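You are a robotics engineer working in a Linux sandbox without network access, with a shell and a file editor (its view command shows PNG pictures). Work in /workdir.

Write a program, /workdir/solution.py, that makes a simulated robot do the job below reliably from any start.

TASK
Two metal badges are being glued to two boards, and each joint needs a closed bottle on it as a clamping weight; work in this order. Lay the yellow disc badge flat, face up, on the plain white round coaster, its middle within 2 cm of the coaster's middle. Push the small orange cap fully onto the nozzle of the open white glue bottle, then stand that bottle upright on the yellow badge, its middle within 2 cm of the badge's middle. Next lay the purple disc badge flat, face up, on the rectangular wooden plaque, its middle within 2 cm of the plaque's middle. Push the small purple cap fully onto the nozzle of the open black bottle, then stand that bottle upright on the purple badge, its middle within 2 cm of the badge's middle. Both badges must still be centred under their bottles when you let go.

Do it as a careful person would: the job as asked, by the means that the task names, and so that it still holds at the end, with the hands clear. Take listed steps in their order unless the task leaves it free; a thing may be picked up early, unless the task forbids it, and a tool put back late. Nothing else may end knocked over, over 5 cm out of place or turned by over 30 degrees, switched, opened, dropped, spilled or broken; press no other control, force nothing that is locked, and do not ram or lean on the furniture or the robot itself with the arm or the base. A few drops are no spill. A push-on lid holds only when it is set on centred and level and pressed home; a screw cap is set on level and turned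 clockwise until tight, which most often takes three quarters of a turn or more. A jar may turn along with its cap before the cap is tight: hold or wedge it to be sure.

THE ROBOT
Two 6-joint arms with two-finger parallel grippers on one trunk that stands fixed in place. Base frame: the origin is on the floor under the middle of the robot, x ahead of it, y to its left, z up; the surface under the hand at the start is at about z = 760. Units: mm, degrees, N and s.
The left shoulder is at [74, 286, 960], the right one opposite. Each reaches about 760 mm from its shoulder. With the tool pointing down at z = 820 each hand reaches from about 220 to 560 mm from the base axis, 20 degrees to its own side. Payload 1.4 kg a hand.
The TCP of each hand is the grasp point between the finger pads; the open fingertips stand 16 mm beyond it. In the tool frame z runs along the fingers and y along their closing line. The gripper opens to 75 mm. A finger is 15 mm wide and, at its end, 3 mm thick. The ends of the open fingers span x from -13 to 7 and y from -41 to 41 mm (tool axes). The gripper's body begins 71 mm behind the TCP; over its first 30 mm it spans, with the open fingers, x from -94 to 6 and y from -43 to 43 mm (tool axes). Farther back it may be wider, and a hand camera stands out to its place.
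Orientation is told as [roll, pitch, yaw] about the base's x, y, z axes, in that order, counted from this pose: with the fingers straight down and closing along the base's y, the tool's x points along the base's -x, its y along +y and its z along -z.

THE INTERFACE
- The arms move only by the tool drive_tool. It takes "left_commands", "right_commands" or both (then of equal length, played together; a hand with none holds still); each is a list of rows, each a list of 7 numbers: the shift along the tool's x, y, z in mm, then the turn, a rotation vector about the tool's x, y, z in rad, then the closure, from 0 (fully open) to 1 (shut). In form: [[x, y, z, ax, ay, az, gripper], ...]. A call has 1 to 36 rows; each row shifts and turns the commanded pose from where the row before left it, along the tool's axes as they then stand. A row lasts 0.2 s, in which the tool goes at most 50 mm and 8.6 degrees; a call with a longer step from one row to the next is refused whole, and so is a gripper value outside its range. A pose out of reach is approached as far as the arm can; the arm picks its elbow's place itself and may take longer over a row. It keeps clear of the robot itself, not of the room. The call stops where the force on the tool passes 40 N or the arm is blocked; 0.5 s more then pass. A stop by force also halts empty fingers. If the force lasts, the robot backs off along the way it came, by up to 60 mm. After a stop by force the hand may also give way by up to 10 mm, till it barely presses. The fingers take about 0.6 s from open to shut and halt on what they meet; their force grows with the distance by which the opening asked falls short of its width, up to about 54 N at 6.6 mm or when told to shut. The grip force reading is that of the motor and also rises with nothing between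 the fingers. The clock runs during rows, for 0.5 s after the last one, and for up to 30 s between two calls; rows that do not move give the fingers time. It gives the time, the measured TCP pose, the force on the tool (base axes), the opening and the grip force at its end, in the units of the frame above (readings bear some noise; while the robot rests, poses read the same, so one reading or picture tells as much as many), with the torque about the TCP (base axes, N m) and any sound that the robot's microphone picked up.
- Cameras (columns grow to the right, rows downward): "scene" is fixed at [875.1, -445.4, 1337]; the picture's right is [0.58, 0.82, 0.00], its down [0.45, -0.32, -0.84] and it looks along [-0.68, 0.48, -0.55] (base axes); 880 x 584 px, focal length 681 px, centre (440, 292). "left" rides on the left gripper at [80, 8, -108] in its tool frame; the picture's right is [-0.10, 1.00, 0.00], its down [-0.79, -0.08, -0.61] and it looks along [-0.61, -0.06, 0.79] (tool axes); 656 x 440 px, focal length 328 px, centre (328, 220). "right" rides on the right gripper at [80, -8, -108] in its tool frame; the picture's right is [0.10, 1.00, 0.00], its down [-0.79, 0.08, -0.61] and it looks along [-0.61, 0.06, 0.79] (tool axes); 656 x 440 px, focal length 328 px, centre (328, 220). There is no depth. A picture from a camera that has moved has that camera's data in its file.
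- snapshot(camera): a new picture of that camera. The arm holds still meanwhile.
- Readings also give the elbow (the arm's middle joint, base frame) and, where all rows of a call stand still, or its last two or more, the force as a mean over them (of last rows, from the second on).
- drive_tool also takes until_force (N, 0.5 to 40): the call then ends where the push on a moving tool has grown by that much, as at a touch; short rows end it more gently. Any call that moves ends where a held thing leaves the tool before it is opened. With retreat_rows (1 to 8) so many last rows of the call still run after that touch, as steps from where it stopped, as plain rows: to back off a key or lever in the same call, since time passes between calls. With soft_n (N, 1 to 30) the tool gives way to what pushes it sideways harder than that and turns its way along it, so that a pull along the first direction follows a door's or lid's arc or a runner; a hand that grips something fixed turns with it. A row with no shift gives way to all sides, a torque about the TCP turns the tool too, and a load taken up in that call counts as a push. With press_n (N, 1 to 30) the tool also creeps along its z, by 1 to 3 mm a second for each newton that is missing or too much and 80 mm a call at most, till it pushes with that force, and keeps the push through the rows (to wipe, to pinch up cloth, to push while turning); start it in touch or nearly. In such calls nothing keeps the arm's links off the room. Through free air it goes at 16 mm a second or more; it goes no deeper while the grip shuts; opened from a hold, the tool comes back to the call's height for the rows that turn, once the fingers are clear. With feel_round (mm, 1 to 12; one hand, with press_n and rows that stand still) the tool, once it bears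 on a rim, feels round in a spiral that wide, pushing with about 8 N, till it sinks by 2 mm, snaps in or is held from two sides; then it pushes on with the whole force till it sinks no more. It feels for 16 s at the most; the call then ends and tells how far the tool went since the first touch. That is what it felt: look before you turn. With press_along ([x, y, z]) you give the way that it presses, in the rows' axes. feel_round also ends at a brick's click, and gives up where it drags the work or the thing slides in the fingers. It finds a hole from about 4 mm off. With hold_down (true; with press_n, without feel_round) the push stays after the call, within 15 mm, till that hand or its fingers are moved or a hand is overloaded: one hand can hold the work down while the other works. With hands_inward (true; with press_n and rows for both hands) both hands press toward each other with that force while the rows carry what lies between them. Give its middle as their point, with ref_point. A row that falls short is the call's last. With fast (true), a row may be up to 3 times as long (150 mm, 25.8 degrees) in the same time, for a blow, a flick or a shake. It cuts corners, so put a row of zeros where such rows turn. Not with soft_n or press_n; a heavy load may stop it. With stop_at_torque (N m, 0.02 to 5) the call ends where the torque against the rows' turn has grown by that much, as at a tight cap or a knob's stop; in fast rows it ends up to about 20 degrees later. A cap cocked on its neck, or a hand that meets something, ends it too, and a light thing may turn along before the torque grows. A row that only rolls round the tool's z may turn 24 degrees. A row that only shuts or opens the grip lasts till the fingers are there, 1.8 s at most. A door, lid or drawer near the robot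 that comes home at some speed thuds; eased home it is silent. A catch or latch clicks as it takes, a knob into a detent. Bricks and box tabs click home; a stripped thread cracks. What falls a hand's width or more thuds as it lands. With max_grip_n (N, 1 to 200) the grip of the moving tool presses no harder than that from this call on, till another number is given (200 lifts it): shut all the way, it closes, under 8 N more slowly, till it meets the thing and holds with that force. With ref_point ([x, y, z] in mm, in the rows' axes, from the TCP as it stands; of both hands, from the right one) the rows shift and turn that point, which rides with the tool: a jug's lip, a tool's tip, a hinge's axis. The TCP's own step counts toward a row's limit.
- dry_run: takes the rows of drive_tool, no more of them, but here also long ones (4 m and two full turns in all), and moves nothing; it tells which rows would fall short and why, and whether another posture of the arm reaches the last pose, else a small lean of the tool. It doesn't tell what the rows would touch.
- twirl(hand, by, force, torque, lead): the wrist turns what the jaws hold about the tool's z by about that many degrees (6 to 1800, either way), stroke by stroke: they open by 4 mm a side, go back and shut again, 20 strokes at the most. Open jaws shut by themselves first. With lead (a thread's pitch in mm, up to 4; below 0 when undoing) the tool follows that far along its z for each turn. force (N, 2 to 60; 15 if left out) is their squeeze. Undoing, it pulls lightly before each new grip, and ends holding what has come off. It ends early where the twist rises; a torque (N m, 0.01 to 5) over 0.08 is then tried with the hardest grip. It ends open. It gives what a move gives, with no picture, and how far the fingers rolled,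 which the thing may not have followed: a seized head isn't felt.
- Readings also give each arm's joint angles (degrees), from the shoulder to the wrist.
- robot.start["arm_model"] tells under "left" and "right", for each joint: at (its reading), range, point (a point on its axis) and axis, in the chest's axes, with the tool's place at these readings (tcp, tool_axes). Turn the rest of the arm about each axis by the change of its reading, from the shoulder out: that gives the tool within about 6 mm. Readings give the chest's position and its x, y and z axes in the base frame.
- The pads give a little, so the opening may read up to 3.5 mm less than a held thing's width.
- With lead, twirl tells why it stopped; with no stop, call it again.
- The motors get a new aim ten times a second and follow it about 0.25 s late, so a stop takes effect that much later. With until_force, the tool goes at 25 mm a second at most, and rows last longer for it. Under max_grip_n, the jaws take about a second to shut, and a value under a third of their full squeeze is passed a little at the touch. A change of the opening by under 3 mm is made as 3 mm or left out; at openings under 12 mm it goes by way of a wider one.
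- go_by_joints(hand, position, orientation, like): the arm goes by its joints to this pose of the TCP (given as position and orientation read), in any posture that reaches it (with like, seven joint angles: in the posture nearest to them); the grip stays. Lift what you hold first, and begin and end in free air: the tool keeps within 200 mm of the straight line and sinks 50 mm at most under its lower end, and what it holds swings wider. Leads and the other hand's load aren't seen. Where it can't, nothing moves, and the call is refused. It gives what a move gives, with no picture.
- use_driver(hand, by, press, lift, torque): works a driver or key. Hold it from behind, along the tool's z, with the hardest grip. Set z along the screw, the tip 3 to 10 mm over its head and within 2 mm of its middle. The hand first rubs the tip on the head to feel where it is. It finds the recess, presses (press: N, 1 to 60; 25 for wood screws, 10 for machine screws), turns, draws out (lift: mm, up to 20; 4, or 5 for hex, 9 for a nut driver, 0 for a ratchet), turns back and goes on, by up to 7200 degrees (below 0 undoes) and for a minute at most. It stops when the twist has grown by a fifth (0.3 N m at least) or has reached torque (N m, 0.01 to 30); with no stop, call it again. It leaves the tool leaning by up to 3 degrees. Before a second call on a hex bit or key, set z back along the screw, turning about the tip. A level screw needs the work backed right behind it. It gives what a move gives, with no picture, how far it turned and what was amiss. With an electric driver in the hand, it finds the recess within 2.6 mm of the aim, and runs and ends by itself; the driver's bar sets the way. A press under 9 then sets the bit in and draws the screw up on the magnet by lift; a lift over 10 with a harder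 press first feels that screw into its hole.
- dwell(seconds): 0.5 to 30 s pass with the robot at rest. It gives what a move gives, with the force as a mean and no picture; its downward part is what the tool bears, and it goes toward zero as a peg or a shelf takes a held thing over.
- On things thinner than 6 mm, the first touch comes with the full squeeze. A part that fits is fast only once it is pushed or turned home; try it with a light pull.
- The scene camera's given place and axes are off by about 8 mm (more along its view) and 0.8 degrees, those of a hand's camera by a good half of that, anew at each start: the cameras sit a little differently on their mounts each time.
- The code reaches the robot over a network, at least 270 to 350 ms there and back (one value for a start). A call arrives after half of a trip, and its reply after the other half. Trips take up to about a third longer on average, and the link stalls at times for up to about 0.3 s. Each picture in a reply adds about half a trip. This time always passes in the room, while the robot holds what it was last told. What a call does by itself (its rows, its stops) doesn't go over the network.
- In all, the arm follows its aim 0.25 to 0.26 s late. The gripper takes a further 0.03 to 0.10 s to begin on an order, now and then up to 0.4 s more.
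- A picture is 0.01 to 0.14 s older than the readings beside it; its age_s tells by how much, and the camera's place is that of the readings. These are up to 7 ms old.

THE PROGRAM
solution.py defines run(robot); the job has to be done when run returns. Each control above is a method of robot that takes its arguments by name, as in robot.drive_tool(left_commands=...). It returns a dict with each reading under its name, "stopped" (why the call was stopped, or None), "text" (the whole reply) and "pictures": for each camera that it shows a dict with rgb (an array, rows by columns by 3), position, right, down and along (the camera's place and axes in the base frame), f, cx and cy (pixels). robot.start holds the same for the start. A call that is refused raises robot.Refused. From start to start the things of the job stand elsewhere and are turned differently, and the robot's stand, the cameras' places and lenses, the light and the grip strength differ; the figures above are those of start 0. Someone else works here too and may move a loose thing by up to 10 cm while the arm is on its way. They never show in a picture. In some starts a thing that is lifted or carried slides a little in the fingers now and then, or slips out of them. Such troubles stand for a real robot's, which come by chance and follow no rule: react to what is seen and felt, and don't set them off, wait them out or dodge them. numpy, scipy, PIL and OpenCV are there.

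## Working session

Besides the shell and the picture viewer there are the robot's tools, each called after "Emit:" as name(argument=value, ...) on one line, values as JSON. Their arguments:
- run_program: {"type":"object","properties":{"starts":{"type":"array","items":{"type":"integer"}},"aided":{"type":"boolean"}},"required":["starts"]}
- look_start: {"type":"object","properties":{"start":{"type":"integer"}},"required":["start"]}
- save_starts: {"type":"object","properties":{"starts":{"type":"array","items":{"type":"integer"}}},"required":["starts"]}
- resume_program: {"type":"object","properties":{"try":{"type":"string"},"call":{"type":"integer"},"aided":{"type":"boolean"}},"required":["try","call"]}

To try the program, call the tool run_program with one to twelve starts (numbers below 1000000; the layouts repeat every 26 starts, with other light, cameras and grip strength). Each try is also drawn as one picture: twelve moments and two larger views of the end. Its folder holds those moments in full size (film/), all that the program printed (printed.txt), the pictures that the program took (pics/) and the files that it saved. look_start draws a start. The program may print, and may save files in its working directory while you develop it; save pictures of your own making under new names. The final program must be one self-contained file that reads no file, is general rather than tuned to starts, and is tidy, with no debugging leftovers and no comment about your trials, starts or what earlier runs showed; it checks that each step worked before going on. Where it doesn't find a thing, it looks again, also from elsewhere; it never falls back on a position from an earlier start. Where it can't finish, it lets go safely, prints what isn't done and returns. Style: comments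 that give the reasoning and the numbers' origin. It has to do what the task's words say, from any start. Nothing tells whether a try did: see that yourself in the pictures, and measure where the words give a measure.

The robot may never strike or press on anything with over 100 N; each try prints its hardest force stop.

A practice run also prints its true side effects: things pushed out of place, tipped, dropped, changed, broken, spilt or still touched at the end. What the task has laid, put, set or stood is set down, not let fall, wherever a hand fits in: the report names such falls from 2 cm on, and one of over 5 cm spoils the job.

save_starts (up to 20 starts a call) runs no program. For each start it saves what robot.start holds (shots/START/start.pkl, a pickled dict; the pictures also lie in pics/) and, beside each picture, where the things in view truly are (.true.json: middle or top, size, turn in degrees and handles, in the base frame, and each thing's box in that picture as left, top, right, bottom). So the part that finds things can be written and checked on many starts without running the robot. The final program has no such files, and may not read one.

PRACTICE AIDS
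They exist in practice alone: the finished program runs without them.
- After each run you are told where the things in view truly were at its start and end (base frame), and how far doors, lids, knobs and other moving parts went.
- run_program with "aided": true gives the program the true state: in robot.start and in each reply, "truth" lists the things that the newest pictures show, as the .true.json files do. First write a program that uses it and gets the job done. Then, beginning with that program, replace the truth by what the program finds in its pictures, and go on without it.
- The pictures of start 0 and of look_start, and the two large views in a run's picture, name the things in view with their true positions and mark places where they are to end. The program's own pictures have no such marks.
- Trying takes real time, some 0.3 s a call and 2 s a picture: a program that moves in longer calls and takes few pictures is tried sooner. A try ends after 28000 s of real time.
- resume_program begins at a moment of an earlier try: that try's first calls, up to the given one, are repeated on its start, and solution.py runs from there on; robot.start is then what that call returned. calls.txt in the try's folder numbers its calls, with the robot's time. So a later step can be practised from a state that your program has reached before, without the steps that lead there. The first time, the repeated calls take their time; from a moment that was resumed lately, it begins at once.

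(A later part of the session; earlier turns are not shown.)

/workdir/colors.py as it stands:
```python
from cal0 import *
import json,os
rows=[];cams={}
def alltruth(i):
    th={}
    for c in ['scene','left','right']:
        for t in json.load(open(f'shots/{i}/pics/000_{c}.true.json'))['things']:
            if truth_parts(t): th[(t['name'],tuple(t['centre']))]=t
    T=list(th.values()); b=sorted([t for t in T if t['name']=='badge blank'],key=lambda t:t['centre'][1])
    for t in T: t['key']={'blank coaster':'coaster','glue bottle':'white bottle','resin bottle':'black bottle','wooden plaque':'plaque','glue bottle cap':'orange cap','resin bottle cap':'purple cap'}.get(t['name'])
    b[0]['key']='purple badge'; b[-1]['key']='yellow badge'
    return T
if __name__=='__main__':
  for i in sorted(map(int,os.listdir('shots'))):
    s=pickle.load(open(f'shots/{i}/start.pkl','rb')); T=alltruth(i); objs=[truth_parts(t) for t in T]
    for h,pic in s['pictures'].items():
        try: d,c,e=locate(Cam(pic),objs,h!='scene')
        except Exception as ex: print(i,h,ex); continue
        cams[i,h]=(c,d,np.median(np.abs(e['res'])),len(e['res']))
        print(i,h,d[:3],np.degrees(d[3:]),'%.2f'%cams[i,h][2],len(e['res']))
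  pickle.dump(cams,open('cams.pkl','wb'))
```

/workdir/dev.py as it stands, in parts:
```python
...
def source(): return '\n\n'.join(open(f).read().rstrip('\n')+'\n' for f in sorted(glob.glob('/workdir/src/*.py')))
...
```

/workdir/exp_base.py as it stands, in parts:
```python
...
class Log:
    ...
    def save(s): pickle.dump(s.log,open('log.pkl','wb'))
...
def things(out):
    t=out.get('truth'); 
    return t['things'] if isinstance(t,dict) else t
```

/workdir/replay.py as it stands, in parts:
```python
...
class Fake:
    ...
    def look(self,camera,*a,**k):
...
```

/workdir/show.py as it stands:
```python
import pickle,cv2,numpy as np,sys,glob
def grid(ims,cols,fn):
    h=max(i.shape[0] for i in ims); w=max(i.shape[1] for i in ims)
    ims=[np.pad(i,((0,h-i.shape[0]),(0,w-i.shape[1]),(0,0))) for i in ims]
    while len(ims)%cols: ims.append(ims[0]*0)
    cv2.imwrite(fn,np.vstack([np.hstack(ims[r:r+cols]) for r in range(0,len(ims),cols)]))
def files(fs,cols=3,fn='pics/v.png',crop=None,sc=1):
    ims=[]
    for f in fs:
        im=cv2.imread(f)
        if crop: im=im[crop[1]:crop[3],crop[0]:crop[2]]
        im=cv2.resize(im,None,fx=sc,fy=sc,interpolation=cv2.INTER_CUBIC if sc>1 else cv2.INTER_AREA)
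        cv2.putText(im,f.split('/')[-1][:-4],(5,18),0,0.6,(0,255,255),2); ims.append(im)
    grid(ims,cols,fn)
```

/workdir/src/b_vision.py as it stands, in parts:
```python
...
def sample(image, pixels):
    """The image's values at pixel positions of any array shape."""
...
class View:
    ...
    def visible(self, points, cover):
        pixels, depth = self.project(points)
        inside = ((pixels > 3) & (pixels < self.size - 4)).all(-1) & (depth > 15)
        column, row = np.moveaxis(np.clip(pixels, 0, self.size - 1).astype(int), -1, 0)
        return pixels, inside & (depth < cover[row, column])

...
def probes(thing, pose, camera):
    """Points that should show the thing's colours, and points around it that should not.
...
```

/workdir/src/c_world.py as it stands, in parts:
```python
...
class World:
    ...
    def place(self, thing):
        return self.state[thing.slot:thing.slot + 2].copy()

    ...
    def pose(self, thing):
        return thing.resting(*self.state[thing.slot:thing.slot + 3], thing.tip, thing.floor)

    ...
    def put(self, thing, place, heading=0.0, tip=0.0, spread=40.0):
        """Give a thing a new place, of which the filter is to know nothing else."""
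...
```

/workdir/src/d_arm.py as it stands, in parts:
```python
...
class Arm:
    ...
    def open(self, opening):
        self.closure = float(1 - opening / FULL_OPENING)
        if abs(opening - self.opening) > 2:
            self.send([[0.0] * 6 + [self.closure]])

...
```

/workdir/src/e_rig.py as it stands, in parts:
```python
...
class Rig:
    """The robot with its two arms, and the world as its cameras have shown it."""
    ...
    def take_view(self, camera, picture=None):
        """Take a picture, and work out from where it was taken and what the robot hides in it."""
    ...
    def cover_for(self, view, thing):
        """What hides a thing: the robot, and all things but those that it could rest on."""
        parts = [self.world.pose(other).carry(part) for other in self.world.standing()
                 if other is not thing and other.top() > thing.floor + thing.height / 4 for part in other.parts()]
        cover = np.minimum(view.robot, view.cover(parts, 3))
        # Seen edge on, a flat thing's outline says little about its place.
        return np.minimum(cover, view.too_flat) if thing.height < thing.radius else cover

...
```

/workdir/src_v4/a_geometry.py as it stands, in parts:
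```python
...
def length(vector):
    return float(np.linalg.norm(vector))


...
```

View /workdir/runs/022_start124/film.png

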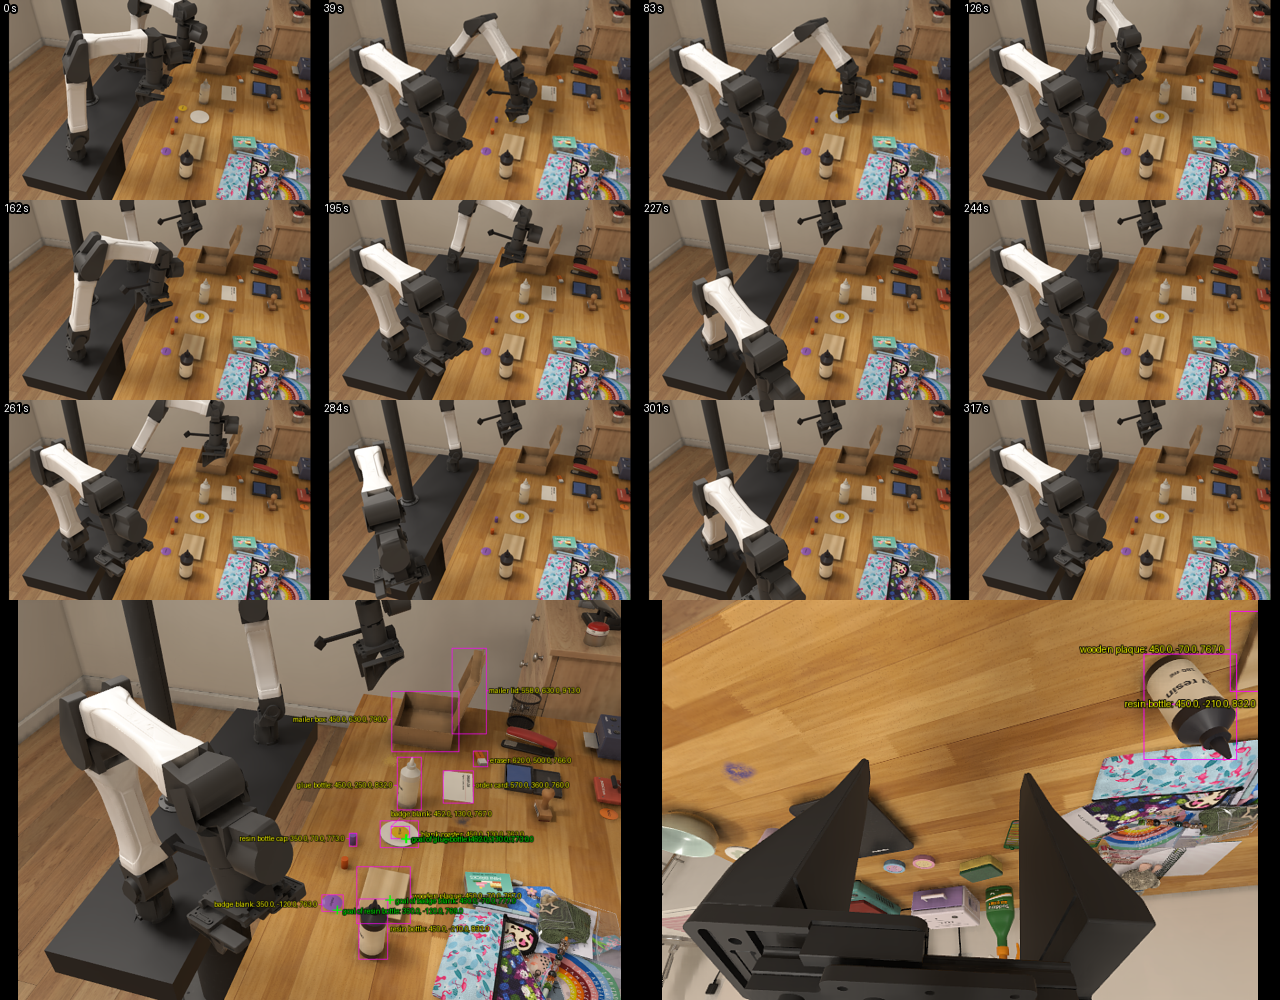

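```bash
cd /workdir; cat > t_first.py <<'EOF'
import sys
from replay import *
run_,start=sys.argv[1].split(':'); d=glob.glob('runs/%03d_start%s'%(int(run_),start))[0]
ns={}; exec(source(),ns); F=Fake(d); job=ns['Job'](F)
op=ns['World'].prove
def prove(self,view,thing,cover,place,heading,tip,miss):
    of=ns['fit_outline']; got=[]
    ns['fit_outline']=lambda *a,**k:(got.append(of(*a,**k)),got[-1])[1]
    m=op(self,view,thing,cover,place,heading,tip,miss); ns['fit_outline']=of; g=got[-1]
    if thing.name in sys.argv[2:]:
      print(thing.name,'cand',place,g and ('sup %.2f seen %.2f col %.2f merit %.2f'%(g.support,g.seen,g.colour,g.merit),g.place),'OK' if m else '')
      if g and g.support>.6:
        for col,pts,ins in ns['probes'](thing,g.pose,view.pose.p):
            px,sn=view.visible(pts,cover); print('        ',col,ins,np.round(100*ns['sample'](view.classes[col],px)).astype(int)*sn)
            t=ns['sample'](view.tones,px); w=np.median(view.tones[view.classes['wood']>.9],axis=0)
            if ins: print('            light',np.round(100*(t-w)[:,0]).astype(int),'grey',np.round(-100*((t-w)[:,1]+(t-w)[:,2])).astype(int))
    return m
ns['World'].prove=prove
job.look('scene',F.start['pictures']['scene'])
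im=F.start['pictures']['scene']['rgb']; Image.fromarray(im).crop((380,120,780,584)).resize((800,928),Image.BICUBIC).save('pics/v.png')
EOF
python3 t_first.py 22:124 "white bottle" "black bottle" coaster plaque
```

```text
white bottle cand [ 435.7 -197.3] ('sup 0.94 seen 1.00 col 0.66 merit 0.58', array([ 435.3, -193.4])) OK
         label True [100  99 100  99  65  73  89 100  47  57  55 100]
            light [ 40  44  49 -83  39  42  43 -77  28  31  30 -95] grey [31 34 33  5 25 26 29 40 22 24 24  0]
         pale True [100 100 100  52  52  51]
            light [50 42 50 30 30 30] grey [35 36 33 23 23 23]
         pale True [100  94 100  94  92  68   0   0]
            light [ -76  -77  -62  -69  -78  -85 -119 -116] grey [58 58 53 53 51 49 55 49]
         label False [ 0  0  0  0  0  0  0  0  0 54  0  1]
white bottle cand [425. 292.] ('sup 0.95 seen 1.00 col 0.51 merit 0.46', array([428.6, 279.7])) OK
         label True [ 82  85 100 100  19  31  37  90  18  36  37  53]
            light [20 29 28 23 10 21 19 16  6 21 23 20] grey [28 28 33 31 18 20 21 29 18 21 21 23]
         pale True [93 30 90 29 34 30]
            light [29 -4 29 19 22 21] grey [29 20 29 20 21 20]
         pale True [100 100 100 100 100 100 100 100]
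            light [16 19 12  9 19 17  2 -3] grey [43 45 40 38 42 43 32 37]
         label False [0 0 0 0 0 0 0 0 0 0 0 0]
black bottle cand [ 433. -188.] ('sup 0.91 seen 1.00 col 0.73 merit 0.61', array([ 435.1, -191.5])) OK
         label True [100  99 100 100  65  74  91 100  47  57  55 100]
            light [ 40  42  49 -83  39  42  43 -74  28  31  30 -95] grey [31 33 33  7 25 26 29 42 22 24 24  2]
         pale True [100 100 100  53  52  52]
            light [50 45 50 30 30 30] grey [35 37 33 23 23 23]
         dark True [ 85  90  46  67  93 100 100 100]
            light [ -76  -77  -62  -72  -78  -85 -119 -116] grey [58 59 53 52 51 49 55 48]
         label False [ 0  0  0  0  0  0  0  0  0 55  0  1]
coaster cand [ 609. -240.] ('sup 0.46 seen 0.54 col 0.43 merit 0.07', array([ 606.5, -246. ])) 
coaster cand [ 681. -128.] ('sup 0.43 seen 1.00 col 0.59 merit 0.11', array([ 680.2, -130.5])) 
coaster cand [614.3 -85.3] ('sup 0.49 seen 1.00 col 0.48 merit 0.11', array([622.8, -84.8])) 
coaster cand [ 609. -144.] ('sup 0.38 seen 1.00 col 0.24 merit 0.03', array([ 615.9, -134.6])) 
plaque cand [547.3 371.4] ('sup 0.72 seen 1.00 col 0.78 merit 0.40', array([541.5, 373.9])) OK
         beige True [100   0 100   0 100   0 100   0 100 100 100 100 100 100 100 100 100 100]
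            light [ 38 -20  37 -17  -3 -19  26 -22  37  36  36  34  37   2   0  21  36  35] grey [ 47 -29  46 -28  39 -31  47 -30  47  47  47  47  46  37  38  45  47  47]
         beige False [0 0 0 0 0 0 0 0 0 0 0 0]
plaque cand [545. 376.] ('sup 0.12 seen 1.00 col 0.61 merit 0.01', array([545.8, 378.3])) 
plaque cand [541.9 371.1] ('sup 0.14 seen 1.00 col 0.56 merit 0.01', array([539.4, 370.7])) 
plaque cand [427. 150.] ('sup 0.23 seen 1.00 col 0.52 merit 0.03', array([435.4, 152.4])) 
```

View /workdir/pics/v.png

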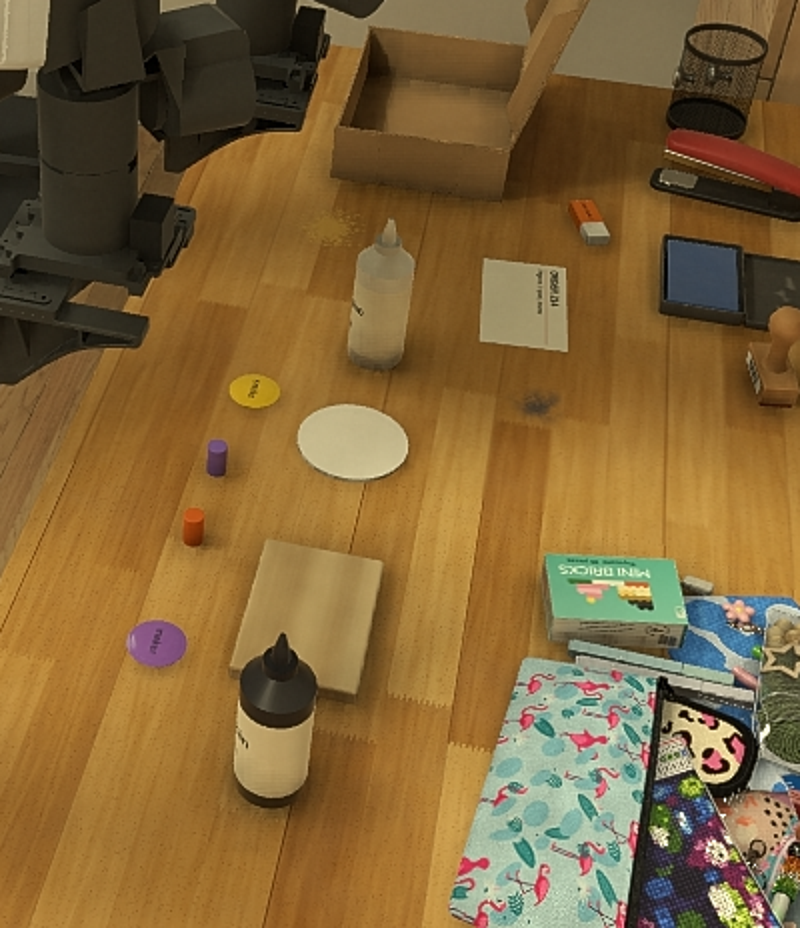

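Emit:
save_starts(starts=[124,2000,2001,2002,2003,2004,2005,2006,2007,2008,2009,2010,2011,2012,2013,2014,2015,2016,2017,2018])

```text
shots/124: start.pkl, pics/000_scene.true.json, pics/000_right.true.json, pics/000_left.true.json
shots/2000: start.pkl, pics/000_scene.true.json, pics/000_right.true.json, pics/000_left.true.json
shots/2001: start.pkl, pics/000_scene.true.json, pics/000_right.true.json, pics/000_left.true.json
shots/2002: start.pkl, pics/000_scene.true.json, pics/000_right.true.json, pics/000_left.true.json
shots/2003: start.pkl, pics/000_scene.true.json, pics/000_right.true.json, pics/000_left.true.json
shots/2004: start.pkl, pics/000_scene.true.json, pics/000_right.true.json, pics/000_left.true.json
shots/2005: start.pkl, pics/000_scene.true.json, pics/000_right.true.json, pics/000_left.true.json
shots/2006: start.pkl, pics/000_scene.true.json, pics/000_right.true.json, pics/000_left.true.json
shots/2007: start.pkl, pics/000_scene.true.json, pics/000_right.true.json, pics/000_left.true.json
shots/2008: start.pkl, pics/000_scene.true.json, pics/000_right.true.json, pics/000_left.true.json
shots/2009: start.pkl, pics/000_scene.true.json, pics/000_right.true.json, pics/000_left.true.json
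shots/2010: start.pkl, pics/000_scene.true.json, pics/000_right.true.json, pics/000_left.true.json
shots/2011: start.pkl, pics/000_scene.true.json, pics/000_right.true.json, pics/000_left.true.json
shots/2012: start.pkl, pics/000_scene.true.json, pics/000_right.true.json, pics/000_left.true.json
shots/2013: start.pkl, pics/000_scene.true.json, pics/000_right.true.json, pics/000_left.true.json
shots/2014: start.pkl, pics/000_scene.true.json, pics/000_right.true.json, pics/000_left.true.json
shots/2015: start.pkl, pics/000_scene.true.json, pics/000_right.true.json, pics/000_left.true.json
shots/2016: start.pkl, pics/000_scene.true.json, pics/000_right.true.json, pics/000_left.true.json
shots/2017: start.pkl, pics/000_scene.true.json, pics/000_right.true.json, pics/000_left.true.json
shots/2018: start.pkl, pics/000_scene.true.json, pics/000_right.true.json, pics/000_left.true.json
```

```bash
cd /workdir; cat t_survey.py; cat colors2.py; df -h . | tail -1; du -sh shots runs
```

```text
from dev import *
exec(source())
from show import grid
from colors import alltruth
np.set_printoptions(precision=1,suppress=True,linewidth=190)
class Fake:
    def __init__(s,st): s.start=st
starts=list(map(int,sys.argv[1:])) or sorted(map(int,os.listdir('shots')))
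for i in starts:
    s=pickle.load(open(f'shots/{i}/start.pkl','rb')); T={t['key']:np.array(t['centre'][:2]) for t in alltruth(i)}
    t0=time.time(); rig=Rig(Fake(s)); pass
    n=[]
    for c in ('scene','left','right'): n.append(len(rig.look(c,s['pictures'][c])))
    E={k:rig.world.place(t)-T[k] for k,t in rig.things.items() if t.known and k in T}
    m=np.median(list(E.values()),0)
    print(i,all(a.mount_found for a in rig.arms.values()),n,'off',m,'unknown',[k for k,t in rig.things.items() if not t.known],{k:(e-m).round(0).tolist() for k,e in E.items() if length(e-m)>3},'%.1fs'%(time.time()-t0))
from colors import *
cams=pickle.load(open('cams.pkl','rb'))
S={}
for (i,h),(c,d,mad,n) in cams.items():
    if mad>0.36 or n<300: continue
    T=alltruth(i); img=cv2.GaussianBlur(c.img,(0,0),0.7)
    mask=gmask(c.img) if h!='scene' else np.zeros(img.shape[:2],bool)
    def samp(P):
        u=np.round(c.proj(P)).astype(int); ok=(u[:,0]>=0)&(u[:,1]>=0)&(u[:,0]<img.shape[1])&(u[:,1]<img.shape[0]); u=u[ok]; u=u[~mask[u[:,1],u[:,0]]]
        x=np.log(img[u[:,1],u[:,0]].astype(float)+6); return np.c_[x[:,1],x[:,0]-x[:,1],x[:,1]-x[:,2]]
    pl=[t for t in T if t['key']=='plaque'][0]['centre']; rng=np.random.default_rng(0)
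    tb=samp(np.c_[pl[0]+rng.uniform(-170,100,1500),pl[1]+rng.uniform(-250,450,1500),np.full(1500,760)]); tb=tb[tb[:,2]>0.25]; ref=np.median(tb,0)
    S.setdefault('ref',[]).append(ref[None]); S.setdefault('table',[]).append(tb-ref)
    for t in T:
        b=np.array([*t['centre'][:2],760]); v=c.p-b; v[2]=0; v/=np.linalg.norm(v); sd=np.array([-v[1],v[0],0]); k=t['key']
        def side(r,z0,z1,n=30):
            a=rng.uniform(-.7,.7,n); return b+r*(np.cos(a)[:,None]*v+np.sin(a)[:,None]*sd)+np.outer(rng.uniform(z0,z1,n),[0,0,1])
        def top(r,z,n=30): a=rng.uniform(0,7,n); return b+np.c_[r*np.sqrt(rng.random(n))[:,None]*np.c_[np.cos(a),np.sin(a)],np.full(n,z)]
        P={}
        if 'badge' in k: P[k]=top(18,5)
        if k=='coaster': P[k]=top(40,4)
        if k=='plaque': P[k]=top(42,14)
        if 'cap' in k: P[k+' top']=top(5,26); P[k+' side']=side(8,6,20)
        if 'bottle' in k: P[k+' foot']=side(24,2,9); P[k+' label']=side(24,20,75); P[k+' upper']=side(24,86,95); P[k+' cone']=side(17,104,106)
        for kk,p in P.items():
            x=samp(p)
            if len(x)>10: S.setdefault(kk+(' S' if h=='scene' else ' H'),[]).append(x-ref)
for k in sorted(S):
    m=np.array([np.median(x,0) for x in S[k]]); a=np.vstack(S[k])
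    print('%-22s'%k,len(m),'median',np.median(m,0),'pic 5-95',np.percentile(m,3,0),np.percentile(m,97,0),' px 10-90',np.percentile(a,10,0),np.percentile(a,90,0))
/dev/vda        252G  5.0G   77G   7% /
311M	shots
3.0G	runs
```

Emit:
save_starts(starts=[2019,2020,2021,2022,2023,2024,2025,2026,2027,2028,2029,2030,2031,2032,2033,2034,2035,2036,2037,2038])

```text
shots/2019: start.pkl, pics/000_scene.true.json, pics/000_right.true.json, pics/000_left.true.json
shots/2020: start.pkl, pics/000_scene.true.json, pics/000_right.true.json, pics/000_left.true.json
shots/2021: start.pkl, pics/000_scene.true.json, pics/000_right.true.json, pics/000_left.true.json
shots/2022: start.pkl, pics/000_scene.true.json, pics/000_right.true.json, pics/000_left.true.json
shots/2023: start.pkl, pics/000_scene.true.json, pics/000_right.true.json, pics/000_left.true.json
shots/2024: start.pkl, pics/000_scene.true.json, pics/000_right.true.json, pics/000_left.true.json
shots/2025: start.pkl, pics/000_scene.true.json, pics/000_right.true.json, pics/000_left.true.json
shots/2026: start.pkl, pics/000_scene.true.json, pics/000_right.true.json, pics/000_left.true.json
shots/2027: start.pkl, pics/000_scene.true.json, pics/000_right.true.json, pics/000_left.true.json
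shots/2028: start.pkl, pics/000_scene.true.json, pics/000_right.true.json, pics/000_left.true.json
shots/2029: start.pkl, pics/000_scene.true.json, pics/000_right.true.json, pics/000_left.true.json
shots/2030: start.pkl, pics/000_scene.true.json, pics/000_right.true.json, pics/000_left.true.json
shots/2031: start.pkl, pics/000_scene.true.json, pics/000_right.true.json, pics/000_left.true.json
shots/2032: start.pkl, pics/000_scene.true.json, pics/000_right.true.json, pics/000_left.true.json
shots/2033: start.pkl, pics/000_scene.true.json, pics/000_right.true.json, pics/000_left.true.json
shots/2034: start.pkl, pics/000_scene.true.json, pics/000_right.true.json, pics/000_left.true.json
shots/2035: start.pkl, pics/000_scene.true.json, pics/000_right.true.json, pics/000_left.true.json
shots/2036: start.pkl, pics/000_scene.true.json, pics/000_right.true.json, pics/000_left.true.json
shots/2037: start.pkl, pics/000_scene.true.json, pics/000_right.true.json, pics/000_left.true.json
shots/2038: start.pkl, pics/000_scene.true.json, pics/000_right.true.json, pics/000_left.true.json
```

Emit:
save_starts(starts=[2039,2040,2041,2042,2043,2044,2045,2046,2047,2048,2049,2050,2051,2052,2053,2054,2055,2056,2057,2058])

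```text
shots/2039: start.pkl, pics/000_scene.true.json, pics/000_right.true.json, pics/000_left.true.json
shots/2040: start.pkl, pics/000_scene.true.json, pics/000_right.true.json, pics/000_left.true.json
shots/2041: start.pkl, pics/000_scene.true.json, pics/000_right.true.json, pics/000_left.true.json
shots/2042: start.pkl, pics/000_scene.true.json, pics/000_right.true.json, pics/000_left.true.json
shots/2043: start.pkl, pics/000_scene.true.json, pics/000_right.true.json, pics/000_left.true.json
shots/2044: start.pkl, pics/000_scene.true.json, pics/000_right.true.json, pics/000_left.true.json
shots/2045: start.pkl, pics/000_scene.true.json, pics/000_right.true.json, pics/000_left.true.json
shots/2046: start.pkl, pics/000_scene.true.json, pics/000_right.true.json, pics/000_left.true.json
shots/2047: start.pkl, pics/000_scene.true.json, pics/000_right.true.json, pics/000_left.true.json
shots/2048: start.pkl, pics/000_scene.true.json, pics/000_right.true.json, pics/000_left.true.json
shots/2049: start.pkl, pics/000_scene.true.json, pics/000_right.true.json, pics/000_left.true.json
shots/2050: start.pkl, pics/000_scene.true.json, pics/000_right.true.json, pics/000_left.true.json
shots/2051: start.pkl, pics/000_scene.true.json, pics/000_right.true.json, pics/000_left.true.json
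shots/2052: start.pkl, pics/000_scene.true.json, pics/000_right.true.json, pics/000_left.true.json
shots/2053: start.pkl, pics/000_scene.true.json, pics/000_right.true.json, pics/000_left.true.json
shots/2054: start.pkl, pics/000_scene.true.json, pics/000_right.true.json, pics/000_left.true.json
shots/2055: start.pkl, pics/000_scene.true.json, pics/000_right.true.json, pics/000_left.true.json
shots/2056: start.pkl, pics/000_scene.true.json, pics/000_right.true.json, pics/000_left.true.json
shots/2057: start.pkl, pics/000_scene.true.json, pics/000_right.true.json, pics/000_left.true.json
shots/2058: start.pkl, pics/000_scene.true.json, pics/000_right.true.json, pics/000_left.true.json
```

Emit:
save_starts(starts=[2059,2060,2061,2062,2063,2064,2065,2066,2067,2068,2069,2070,2071,2072,2073,2074,2075,2076,2077,2078])

```text
shots/2059: start.pkl, pics/000_scene.true.json, pics/000_right.true.json, pics/000_left.true.json
shots/2060: start.pkl, pics/000_scene.true.json, pics/000_right.true.json, pics/000_left.true.json
shots/2061: start.pkl, pics/000_scene.true.json, pics/000_right.true.json, pics/000_left.true.json
shots/2062: start.pkl, pics/000_scene.true.json, pics/000_right.true.json, pics/000_left.true.json
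shots/2063: start.pkl, pics/000_scene.true.json, pics/000_right.true.json, pics/000_left.true.json
shots/2064: start.pkl, pics/000_scene.true.json, pics/000_right.true.json, pics/000_left.true.json
shots/2065: start.pkl, pics/000_scene.true.json, pics/000_right.true.json, pics/000_left.true.json
shots/2066: start.pkl, pics/000_scene.true.json, pics/000_right.true.json, pics/000_left.true.json
shots/2067: start.pkl, pics/000_scene.true.json, pics/000_right.true.json, pics/000_left.true.json
shots/2068: start.pkl, pics/000_scene.true.json, pics/000_right.true.json, pics/000_left.true.json
shots/2069: start.pkl, pics/000_scene.true.json, pics/000_right.true.json, pics/000_left.true.json
shots/2070: start.pkl, pics/000_scene.true.json, pics/000_right.true.json, pics/000_left.true.json
shots/2071: start.pkl, pics/000_scene.true.json, pics/000_right.true.json, pics/000_left.true.json
shots/2072: start.pkl, pics/000_scene.true.json, pics/000_right.true.json, pics/000_left.true.json
shots/2073: start.pkl, pics/000_scene.true.json, pics/000_right.true.json, pics/000_left.true.json
shots/2074: start.pkl, pics/000_scene.true.json, pics/000_right.true.json, pics/000_left.true.json
shots/2075: start.pkl, pics/000_scene.true.json, pics/000_right.true.json, pics/000_left.true.json
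shots/2076: start.pkl, pics/000_scene.true.json, pics/000_right.true.json, pics/000_left.true.json
shots/2077: start.pkl, pics/000_scene.true.json, pics/000_right.true.json, pics/000_left.true.json
shots/2078: start.pkl, pics/000_scene.true.json, pics/000_right.true.json, pics/000_left.true.json
```

Emit:
save_starts(starts=[2079,2080,2081,2082,2083,2084,2085,2086,2087,2088,2089,2090,2091,2092,2093,2094,2095,2096,2097,2098])

```text
shots/2079: start.pkl, pics/000_scene.true.json, pics/000_right.true.json, pics/000_left.true.json
shots/2080: start.pkl, pics/000_scene.true.json, pics/000_right.true.json, pics/000_left.true.json
shots/2081: start.pkl, pics/000_scene.true.json, pics/000_right.true.json, pics/000_left.true.json
shots/2082: start.pkl, pics/000_scene.true.json, pics/000_right.true.json, pics/000_left.true.json
shots/2083: start.pkl, pics/000_scene.true.json, pics/000_right.true.json, pics/000_left.true.json
shots/2084: start.pkl, pics/000_scene.true.json, pics/000_right.true.json, pics/000_left.true.json
shots/2085: start.pkl, pics/000_scene.true.json, pics/000_right.true.json, pics/000_left.true.json
shots/2086: start.pkl, pics/000_scene.true.json, pics/000_right.true.json, pics/000_left.true.json
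shots/2087: start.pkl, pics/000_scene.true.json, pics/000_right.true.json, pics/000_left.true.json
shots/2088: start.pkl, pics/000_scene.true.json, pics/000_right.true.json, pics/000_left.true.json
shots/2089: start.pkl, pics/000_scene.true.json, pics/000_right.true.json, pics/000_left.true.json
shots/2090: start.pkl, pics/000_scene.true.json, pics/000_right.true.json, pics/000_left.true.json
shots/2091: start.pkl, pics/000_scene.true.json, pics/000_right.true.json, pics/000_left.true.json
shots/2092: start.pkl, pics/000_scene.true.json, pics/000_right.true.json, pics/000_left.true.json
shots/2093: start.pkl, pics/000_scene.true.json, pics/000_right.true.json, pics/000_left.true.json
shots/2094: start.pkl, pics/000_scene.true.json, pics/000_right.true.json, pics/000_left.true.json
shots/2095: start.pkl, pics/000_scene.true.json, pics/000_right.true.json, pics/000_left.true.json
shots/2096: start.pkl, pics/000_scene.true.json, pics/000_right.true.json, pics/000_left.true.json
shots/2097: start.pkl, pics/000_scene.true.json, pics/000_right.true.json, pics/000_left.true.json
shots/2098: start.pkl, pics/000_scene.true.json, pics/000_right.true.json, pics/000_left.true.json
```

Emit:
save_starts(starts=[2099,2100,2101,2102,2103,2104,2105,2106,2107,2108,2109,2110,2111,2112,2113,2114,2115,2116,2117,2118])

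```text
shots/2099: start.pkl, pics/000_scene.true.json, pics/000_right.true.json, pics/000_left.true.json
shots/2100: start.pkl, pics/000_scene.true.json, pics/000_right.true.json, pics/000_left.true.json
shots/2101: start.pkl, pics/000_scene.true.json, pics/000_right.true.json, pics/000_left.true.json
shots/2102: start.pkl, pics/000_scene.true.json, pics/000_right.true.json, pics/000_left.true.json
shots/2103: start.pkl, pics/000_scene.true.json, pics/000_right.true.json, pics/000_left.true.json
shots/2104: start.pkl, pics/000_scene.true.json, pics/000_right.true.json, pics/000_left.true.json
shots/2105: start.pkl, pics/000_scene.true.json, pics/000_right.true.json, pics/000_left.true.json
shots/2106: start.pkl, pics/000_scene.true.json, pics/000_right.true.json, pics/000_left.true.json
shots/2107: start.pkl, pics/000_scene.true.json, pics/000_right.true.json, pics/000_left.true.json
shots/2108: start.pkl, pics/000_scene.true.json, pics/000_right.true.json, pics/000_left.true.json
shots/2109: start.pkl, pics/000_scene.true.json, pics/000_right.true.json, pics/000_left.true.json
shots/2110: start.pkl, pics/000_scene.true.json, pics/000_right.true.json, pics/000_left.true.json
shots/2111: start.pkl, pics/000_scene.true.json, pics/000_right.true.json, pics/000_left.true.json
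shots/2112: start.pkl, pics/000_scene.true.json, pics/000_right.true.json, pics/000_left.true.json
shots/2113: start.pkl, pics/000_scene.true.json, pics/000_right.true.json, pics/000_left.true.json
shots/2114: start.pkl, pics/000_scene.true.json, pics/000_right.true.json, pics/000_left.true.json
shots/2115: start.pkl, pics/000_scene.true.json, pics/000_right.true.json, pics/000_left.true.json
shots/2116: start.pkl, pics/000_scene.true.json, pics/000_right.true.json, pics/000_left.true.json
shots/2117: start.pkl, pics/000_scene.true.json, pics/000_right.true.json, pics/000_left.true.json
shots/2118: start.pkl, pics/000_scene.true.json, pics/000_right.true.json, pics/000_left.true.json
```

Emit:
save_starts(starts=[2119,2120,2121,2122,2123,2124,2125,2126,2127,2128,2129,2130,2131,2132,2133,2134,2135,2136,2137,2138])

```text
shots/2119: start.pkl, pics/000_scene.true.json, pics/000_right.true.json, pics/000_left.true.json
shots/2120: start.pkl, pics/000_scene.true.json, pics/000_right.true.json, pics/000_left.true.json
shots/2121: start.pkl, pics/000_scene.true.json, pics/000_right.true.json, pics/000_left.true.json
shots/2122: start.pkl, pics/000_scene.true.json, pics/000_right.true.json, pics/000_left.true.json
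shots/2123: start.pkl, pics/000_scene.true.json, pics/000_right.true.json, pics/000_left.true.json
shots/2124: start.pkl, pics/000_scene.true.json, pics/000_right.true.json, pics/000_left.true.json
shots/2125: start.pkl, pics/000_scene.true.json, pics/000_right.true.json, pics/000_left.true.json
shots/2126: start.pkl, pics/000_scene.true.json, pics/000_right.true.json, pics/000_left.true.json
shots/2127: start.pkl, pics/000_scene.true.json, pics/000_right.true.json, pics/000_left.true.json
shots/2128: start.pkl, pics/000_scene.true.json, pics/000_right.true.json, pics/000_left.true.json
shots/2129: start.pkl, pics/000_scene.true.json, pics/000_right.true.json, pics/000_left.true.json
shots/2130: start.pkl, pics/000_scene.true.json, pics/000_right.true.json, pics/000_left.true.json
shots/2131: start.pkl, pics/000_scene.true.json, pics/000_right.true.json, pics/000_left.true.json
shots/2132: start.pkl, pics/000_scene.true.json, pics/000_right.true.json, pics/000_left.true.json
shots/2133: start.pkl, pics/000_scene.true.json, pics/000_right.true.json, pics/000_left.true.json
shots/2134: start.pkl, pics/000_scene.true.json, pics/000_right.true.json, pics/000_left.true.json
shots/2135: start.pkl, pics/000_scene.true.json, pics/000_right.true.json, pics/000_left.true.json
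shots/2136: start.pkl, pics/000_scene.true.json, pics/000_right.true.json, pics/000_left.true.json
shots/2137: start.pkl, pics/000_scene.true.json, pics/000_right.true.json, pics/000_left.true.json
shots/2138: start.pkl, pics/000_scene.true.json, pics/000_right.true.json, pics/000_left.true.json
```

Emit:
save_starts(starts=[2139,2140,2141,2142,2143,2144,2145,2146,2147,2148,2149,2150,2151,2152,2153,2154,2155,2156,2157,2158])

```text
shots/2139: start.pkl, pics/000_scene.true.json, pics/000_right.true.json, pics/000_left.true.json
shots/2140: start.pkl, pics/000_scene.true.json, pics/000_right.true.json, pics/000_left.true.json
shots/2141: start.pkl, pics/000_scene.true.json, pics/000_right.true.json, pics/000_left.true.json
shots/2142: start.pkl, pics/000_scene.true.json, pics/000_right.true.json, pics/000_left.true.json
shots/2143: start.pkl, pics/000_scene.true.json, pics/000_right.true.json, pics/000_left.true.json
shots/2144: start.pkl, pics/000_scene.true.json, pics/000_right.true.json, pics/000_left.true.json
shots/2145: start.pkl, pics/000_scene.true.json, pics/000_right.true.json, pics/000_left.true.json
shots/2146: start.pkl, pics/000_scene.true.json, pics/000_right.true.json, pics/000_left.true.json
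shots/2147: start.pkl, pics/000_scene.true.json, pics/000_right.true.json, pics/000_left.true.json
shots/2148: start.pkl, pics/000_scene.true.json, pics/000_right.true.json, pics/000_left.true.json
shots/2149: start.pkl, pics/000_scene.true.json, pics/000_right.true.json, pics/000_left.true.json
shots/2150: start.pkl, pics/000_scene.true.json, pics/000_right.true.json, pics/000_left.true.json
shots/2151: start.pkl, pics/000_scene.true.json, pics/000_right.true.json, pics/000_left.true.json
shots/2152: start.pkl, pics/000_scene.true.json, pics/000_right.true.json, pics/000_left.true.json
shots/2153: start.pkl, pics/000_scene.true.json, pics/000_right.true.json, pics/000_left.true.json
shots/2154: start.pkl, pics/000_scene.true.json, pics/000_right.true.json, pics/000_left.true.json
shots/2155: start.pkl, pics/000_scene.true.json, pics/000_right.true.json, pics/000_left.true.json
shots/2156: start.pkl, pics/000_scene.true.json, pics/000_right.true.json, pics/000_left.true.json
shots/2157: start.pkl, pics/000_scene.true.json, pics/000_right.true.json, pics/000_left.true.json
shots/2158: start.pkl, pics/000_scene.true.json, pics/000_right.true.json, pics/000_left.true.json
```

```bash
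cd /workdir; cat colors.py; python3 t_survey.py > /tmp/survey0.txt; wc -l /tmp/survey0.txt; grep -v "unknown \[\] {}" /tmp/survey0.txt | cut -c1-200
```

```text
from cal0 import *
import json,os
rows=[];cams={}
def alltruth(i):
    th={}
    for c in ['scene','left','right']:
        for t in json.load(open(f'shots/{i}/pics/000_{c}.true.json'))['things']:
            if truth_parts(t): th[(t['name'],tuple(t['centre']))]=t
    T=list(th.values()); b=sorted([t for t in T if t['name']=='badge blank'],key=lambda t:t['centre'][1])
    for t in T: t['key']={'blank coaster':'coaster','glue bottle':'white bottle','resin bottle':'black bottle','wooden plaque':'plaque','glue bottle cap':'orange cap','resin bottle cap':'purple cap'}.get(t['name'])
    b[0]['key']='purple badge'; b[-1]['key']='yellow badge'
    return T
if __name__=='__main__':
  for i in sorted(map(int,os.listdir('shots'))):
    s=pickle.load(open(f'shots/{i}/start.pkl','rb')); T=alltruth(i); objs=[truth_parts(t) for t in T]
    for h,pic in s['pictures'].items():
        try: d,c,e=locate(Cam(pic),objs,h!='scene')
        except Exception as ex: print(i,h,ex); continue
        cams[i,h]=(c,d,np.median(np.abs(e['res'])),len(e['res']))
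        print(i,h,d[:3],np.degrees(d[3:]),'%.2f'%cams[i,h][2],len(e['res']))
  pickle.dump(cams,open('cams.pkl','wb'))
206 /tmp/survey0.txt
5 True [8, 8, 7] off [0.6 2.8] unknown [] {'black bottle': [-3.0, 0.0]} 2.9s
29 True [7, 7, 7] off [-5.2  3.8] unknown ['black bottle'] {} 1.4s
38 True [7, 3, 4] off [4.1 4. ] unknown ['white bottle'] {} 1.7s
124 True [6, 6, 6] off [-4.8  3.1] unknown [] {'white bottle': [1.0, -458.0]} 2.6s
1000 True [7, 3, 4] off [-0.1  2.1] unknown ['white bottle'] {} 3.1s
2004 True [8, 8, 6] off [-1.6 -4.6] unknown [] {'black bottle': [-3.0, -0.0]} 1.5s
2006 True [6, 7, 6] off [-5.5 -0.9] unknown ['white bottle'] {} 2.5s
2007 True [7, 7, 6] off [1.4 4.5] unknown ['white bottle'] {} 2.4s
2015 True [7, 3, 6] off [-4.5  1.4] unknown ['black bottle'] {} 1.4s
2019 True [7, 3, 4] off [-3.4  3.2] unknown ['black bottle'] {} 2.8s
2029 True [7, 3, 4] off [ 1.2 -0.5] unknown ['white bottle'] {} 1.5s
2031 True [7, 7, 7] off [0.4 4.4] unknown ['white bottle'] {} 1.3s
2037 True [6, 7, 6] off [1.4 3.4] unknown ['white bottle'] {} 1.5s
2039 True [8, 7, 7] off [-0.8 -0.6] unknown [] {'white bottle': [-2.0, 2.0]} 1.8s
2045 True [7, 3, 7] off [-4.2  0.6] unknown ['black bottle'] {} 3.1s
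2054 True [8, 3, 7] off [ 1.1 -0.6] unknown [] {'black bottle': [3.0, 1.0]} 2.5s
2059 True [7, 3, 7] off [-1.6 -5.5] unknown ['black bottle'] {} 1.8s
2061 True [6, 7, 6] off [-1.5 -1.2] unknown ['white bottle'] {} 2.6s
2069 True [8, 3, 5] off [ 0.9 -7.9] unknown [] {'black bottle': [3.0, 4.0]} 2.1s
2076 True [6, 7, 1] off [ 3.9 -0.4] unknown ['white bottle'] {} 1.5s
2078 True [8, 7, 8] off [-0.7 -3.4] unknown [] {'white bottle': [-4.0, 1.0], 'black bottle': [4.0, 1.0]} 1.6s
2081 True [7, 3, 4] off [ 0.3 -0.4] unknown ['white bottle'] {} 3.2s
2087 True [8, 7, 8] off [ 0.9 -0.3] unknown [] {'black bottle': [3.0, 1.0]} 2.0s
2088 True [8, 7, 7] off [-4.6  0.9] unknown [] {'black bottle': [3.0, 1.0]} 1.6s
2089 True [8, 8, 7] off [-1.5  3.4] unknown [] {'white bottle': [3.0, -1.0], 'black bottle': [-4.0, -1.0]} 2.0s
2095 True [8, 8, 7] off [-1.4 -5.4] unknown [] {'white bottle': [4.0, -1.0], 'black bottle': [-4.0, -1.0]} 1.6s
2110 True [7, 7, 7] off [0.7 0.2] unknown ['white bottle'] {} 1.3s
2129 True [6, 7, 7] off [-0.3  1.6] unknown ['black bottle'] {} 1.5s
2136 True [8, 8, 7] off [-4.5  0.6] unknown [] {'white bottle': [3.0, -1.0], 'black bottle': [-3.0, 0.0]} 2.8s
2137 True [8, 7, 7] off [1.9 5.2] unknown [] {'white bottle': [3.0, -1.0], 'black bottle': [-3.0, -0.0]} 1.9s
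2153 True [7, 7, 8] off [-0.2  0.8] unknown [] {'black bottle': [-3.0, -0.0]} 1.4s
```

```bash
cd /workdir; cat > colors3.py <<'EOF'
from dev import *
exec(source())
from colors import alltruth
class Fake:
    def __init__(s,st): s.start=st
out=[]
for i in sorted(map(int,os.listdir('shots'))):
    s=pickle.load(open(f'shots/{i}/start.pkl','rb')); T={t['key']:np.array(t['centre'][:2]) for t in alltruth(i)}
    rig=Rig(Fake(s))
    for k,p in T.items(): rig.world.put(rig.things[k],p,np.pi/2 if k=='plaque' else 0,spread=1.0)
    for c in ('scene','left','right'):
        v=rig.take_view(c,s['pictures'][c]); w=rig.world
        seen=rig.look(c,s['pictures'][c]); v=rig.views[c]
        tones=v.tones[::4,::4].reshape(-1,3); wood=np.array([0,.32,.58])
        for spread in (.25,.15):
            near=np.hypot(2*(tones[:,1]-wood[1]),tones[:,2]-wood[2])<spread; wood=np.median(tones[near] if near.any() else tones,axis=0)
        R={'i':i,'c':c,'wood':wood,'nseen':len(seen)}
        for k,t in rig.things.items():
            if k not in T or not t.known or length(w.place(t)-T[k])>5: continue
            cov=rig.cover_for(v,t)
            for j,(col,pts,ins) in enumerate(probes(t,w.pose(t),v.pose.p)):
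                px,sn=v.visible(pts,cov)
                if sn.mean()>.7: R[k,j,ins]=sample(v.tones,px[sn])
        out.append(R)
pickle.dump(out,open('tones.pkl','wb'))
EOF
time python3 colors3.py; cat > colors4.py <<'EOF'
import pickle,numpy as np
np.set_printoptions(precision=2,suppress=True,linewidth=200)
D=pickle.load(open('tones.pkl','rb'))
q=lambda a:np.percentile(a,[0,2,16,50,84,98,100])
for cams in (('scene',),('left','right')):
    R=[r for r in D if r['c'] in cams and r['nseen']>=3]; print(cams,len(R))
    W=np.array([r['wood'] for r in R]); print('wood light',q(W[:,0]),'red',q(W[:,1]),'yel',q(W[:,2]))
    for k in sorted({k for r in R for k in r if isinstance(k,tuple) and k[2]}):
        if 'bottle' in k[0] and k[1]==0: continue
        A=np.array([np.median(r[k],0)-r['wood'] for r in R if k in r])
        print('%-14s%d'%k[:2],len(A),'L',q(A[:,0]),'R',q(A[:,1])[[0,3,6]],'Y',q(A[:,2])[[0,3,6]],'G',q(-A[:,1]-A[:,2]))
EOF
python3 colors4.py
```

```text
('scene',) 206
wood light [4.51 4.65 4.74 4.83 4.94 5.05 5.14] red [0.23 0.25 0.28 0.31 0.34 0.37 0.38] yel [0.4  0.48 0.51 0.55 0.61 0.65 0.67]
black bottle  1 204 L [-1.06 -0.83 -0.    0.05  0.17  0.31  0.49] R [-0.21 -0.14 -0.08] Y [-0.53 -0.29 -0.1 ] G [0.21 0.28 0.38 0.43 0.51 0.6  0.74]
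black bottle  2 204 L [-1.29 -1.2  -1.13 -1.05 -0.94 -0.79 -0.61] R [-0.25 -0.21 -0.16] Y [-0.63 -0.51 -0.32] G [0.5  0.56 0.66 0.72 0.79 0.85 0.88]
coaster       0 190 L [0.27 0.33 0.4  0.46 0.52 0.62 0.74] R [-0.29 -0.25 -0.22] Y [-0.54 -0.47 -0.27] G [0.49 0.59 0.67 0.72 0.77 0.8  0.82]
orange cap    0 204 L [-1.2  -1.12 -1.02 -0.83 -0.63 -0.37 -0.15] R [0.34 0.53 0.63] Y [-0.04  0.55  0.87] G [-1.46 -1.41 -1.29 -1.08 -0.82 -0.58 -0.3 ]
plaque        0 200 L [-0.05 -0.03  0.04  0.13  0.22  0.33  0.39] R [-0.16 -0.11 -0.07] Y [-0.31 -0.23 -0.03] G [0.12 0.2  0.29 0.34 0.39 0.43 0.46]
purple badge  0 204 L [-0.61 -0.53 -0.36 -0.27 -0.19 -0.05  0.04] R [-0.06  0.08  0.16] Y [-1.2  -1.03 -0.73] G [0.75 0.79 0.9  0.96 1.04 1.08 1.09]
purple cap    0 204 L [-1.07 -1.05 -0.98 -0.79 -0.59 -0.44 -0.37] R [-0.01  0.11  0.2 ] Y [-1.09 -0.9  -0.7 ] G [0.5  0.59 0.69 0.81 0.96 1.01 1.05]
white bottle  1 188 L [-0.24 -0.2  -0.11  0.03  0.14  0.26  0.46] R [-0.2  -0.13 -0.06] Y [-0.41 -0.29 -0.09] G [0.19 0.22 0.34 0.42 0.5  0.56 0.61]
white bottle  2 205 L [-0.19 -0.14 -0.08  0.03  0.14  0.44  0.67] R [-0.28 -0.21 -0.17] Y [-0.54 -0.4  -0.21] G [0.38 0.48 0.55 0.61 0.69 0.76 0.82]
yellow badge  0 196 L [0.08 0.15 0.2  0.26 0.31 0.38 0.5 ] R [-0.13 -0.09 -0.06] Y [0.17 0.65 1.05] G [-0.98 -0.78 -0.65 -0.56 -0.44 -0.22 -0.05]
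('left', 'right') 401
wood light [4.39 4.53 4.63 4.74 4.88 5.01 5.07] red [0.22 0.26 0.3  0.34 0.37 0.41 0.43] yel [0.42 0.53 0.58 0.62 0.65 0.69 0.71]
black bottle  1 193 L [-0.01 -0.    0.05  0.12  0.18  0.22  0.28] R [-0.2  -0.17 -0.14] Y [-0.39 -0.36 -0.32] G [0.47 0.49 0.51 0.53 0.55 0.57 0.59]
black bottle  2 171 L [-1.25 -1.19 -1.06 -0.92 -0.8  -0.73 -0.63] R [-0.29 -0.25 -0.19] Y [-0.63 -0.59 -0.5 ] G [0.69 0.79 0.82 0.85 0.87 0.89 0.91]
coaster       0 305 L [0.34 0.37 0.45 0.51 0.59 0.79 0.96] R [-0.37 -0.28 -0.25] Y [-0.57 -0.53 -0.34] G [0.61 0.74 0.78 0.8  0.81 0.84 0.88]
orange cap    0 344 L [-0.92 -0.78 -0.59 -0.45 -0.31 -0.17 -0.11] R [0.37 0.44 0.53] Y [0.18 0.3  0.55] G [-1.07 -0.98 -0.84 -0.74 -0.68 -0.62 -0.56]
plaque        0 290 L [-0.01  0.04  0.08  0.16  0.28  0.38  0.42] R [-0.17 -0.14 -0.1 ] Y [-0.32 -0.28 -0.24] G [0.35 0.37 0.4  0.42 0.44 0.46 0.48]
purple badge  0 358 L [-0.51 -0.45 -0.32 -0.25 -0.18 -0.12 -0.04] R [0.04 0.09 0.12] Y [-1.22 -1.16 -1.04] G [0.99 1.02 1.06 1.08 1.09 1.11 1.13]
purple cap    0 371 L [-0.78 -0.73 -0.57 -0.45 -0.28 -0.19 -0.15] R [-0.04  0.02  0.13] Y [-1.15 -1.09 -0.78] G [0.65 0.82 1.05 1.08 1.11 1.16 1.18]
white bottle  1 210 L [-0.09 -0.05  0.03  0.1   0.25  0.34  0.36] R [-0.21 -0.17 -0.13] Y [-0.41 -0.35 -0.31] G [0.44 0.46 0.49 0.53 0.57 0.6  0.62]
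white bottle  2 180 L [-0.13 -0.07  0.01  0.16  0.4   0.55  0.59] R [-0.36 -0.25 -0.2 ] Y [-0.55 -0.48 -0.43] G [0.64 0.65 0.69 0.74 0.8  0.82 0.88]
yellow badge  0 400 L [0.1  0.21 0.25 0.3  0.37 0.58 0.8 ] R [-0.19 -0.11 -0.09] Y [0.3  0.73 0.9 ] G [-0.79 -0.73 -0.68 -0.62 -0.53 -0.35 -0.11]
real	5m48.139s
user	4m23.718s
sys	0m3.234s
```

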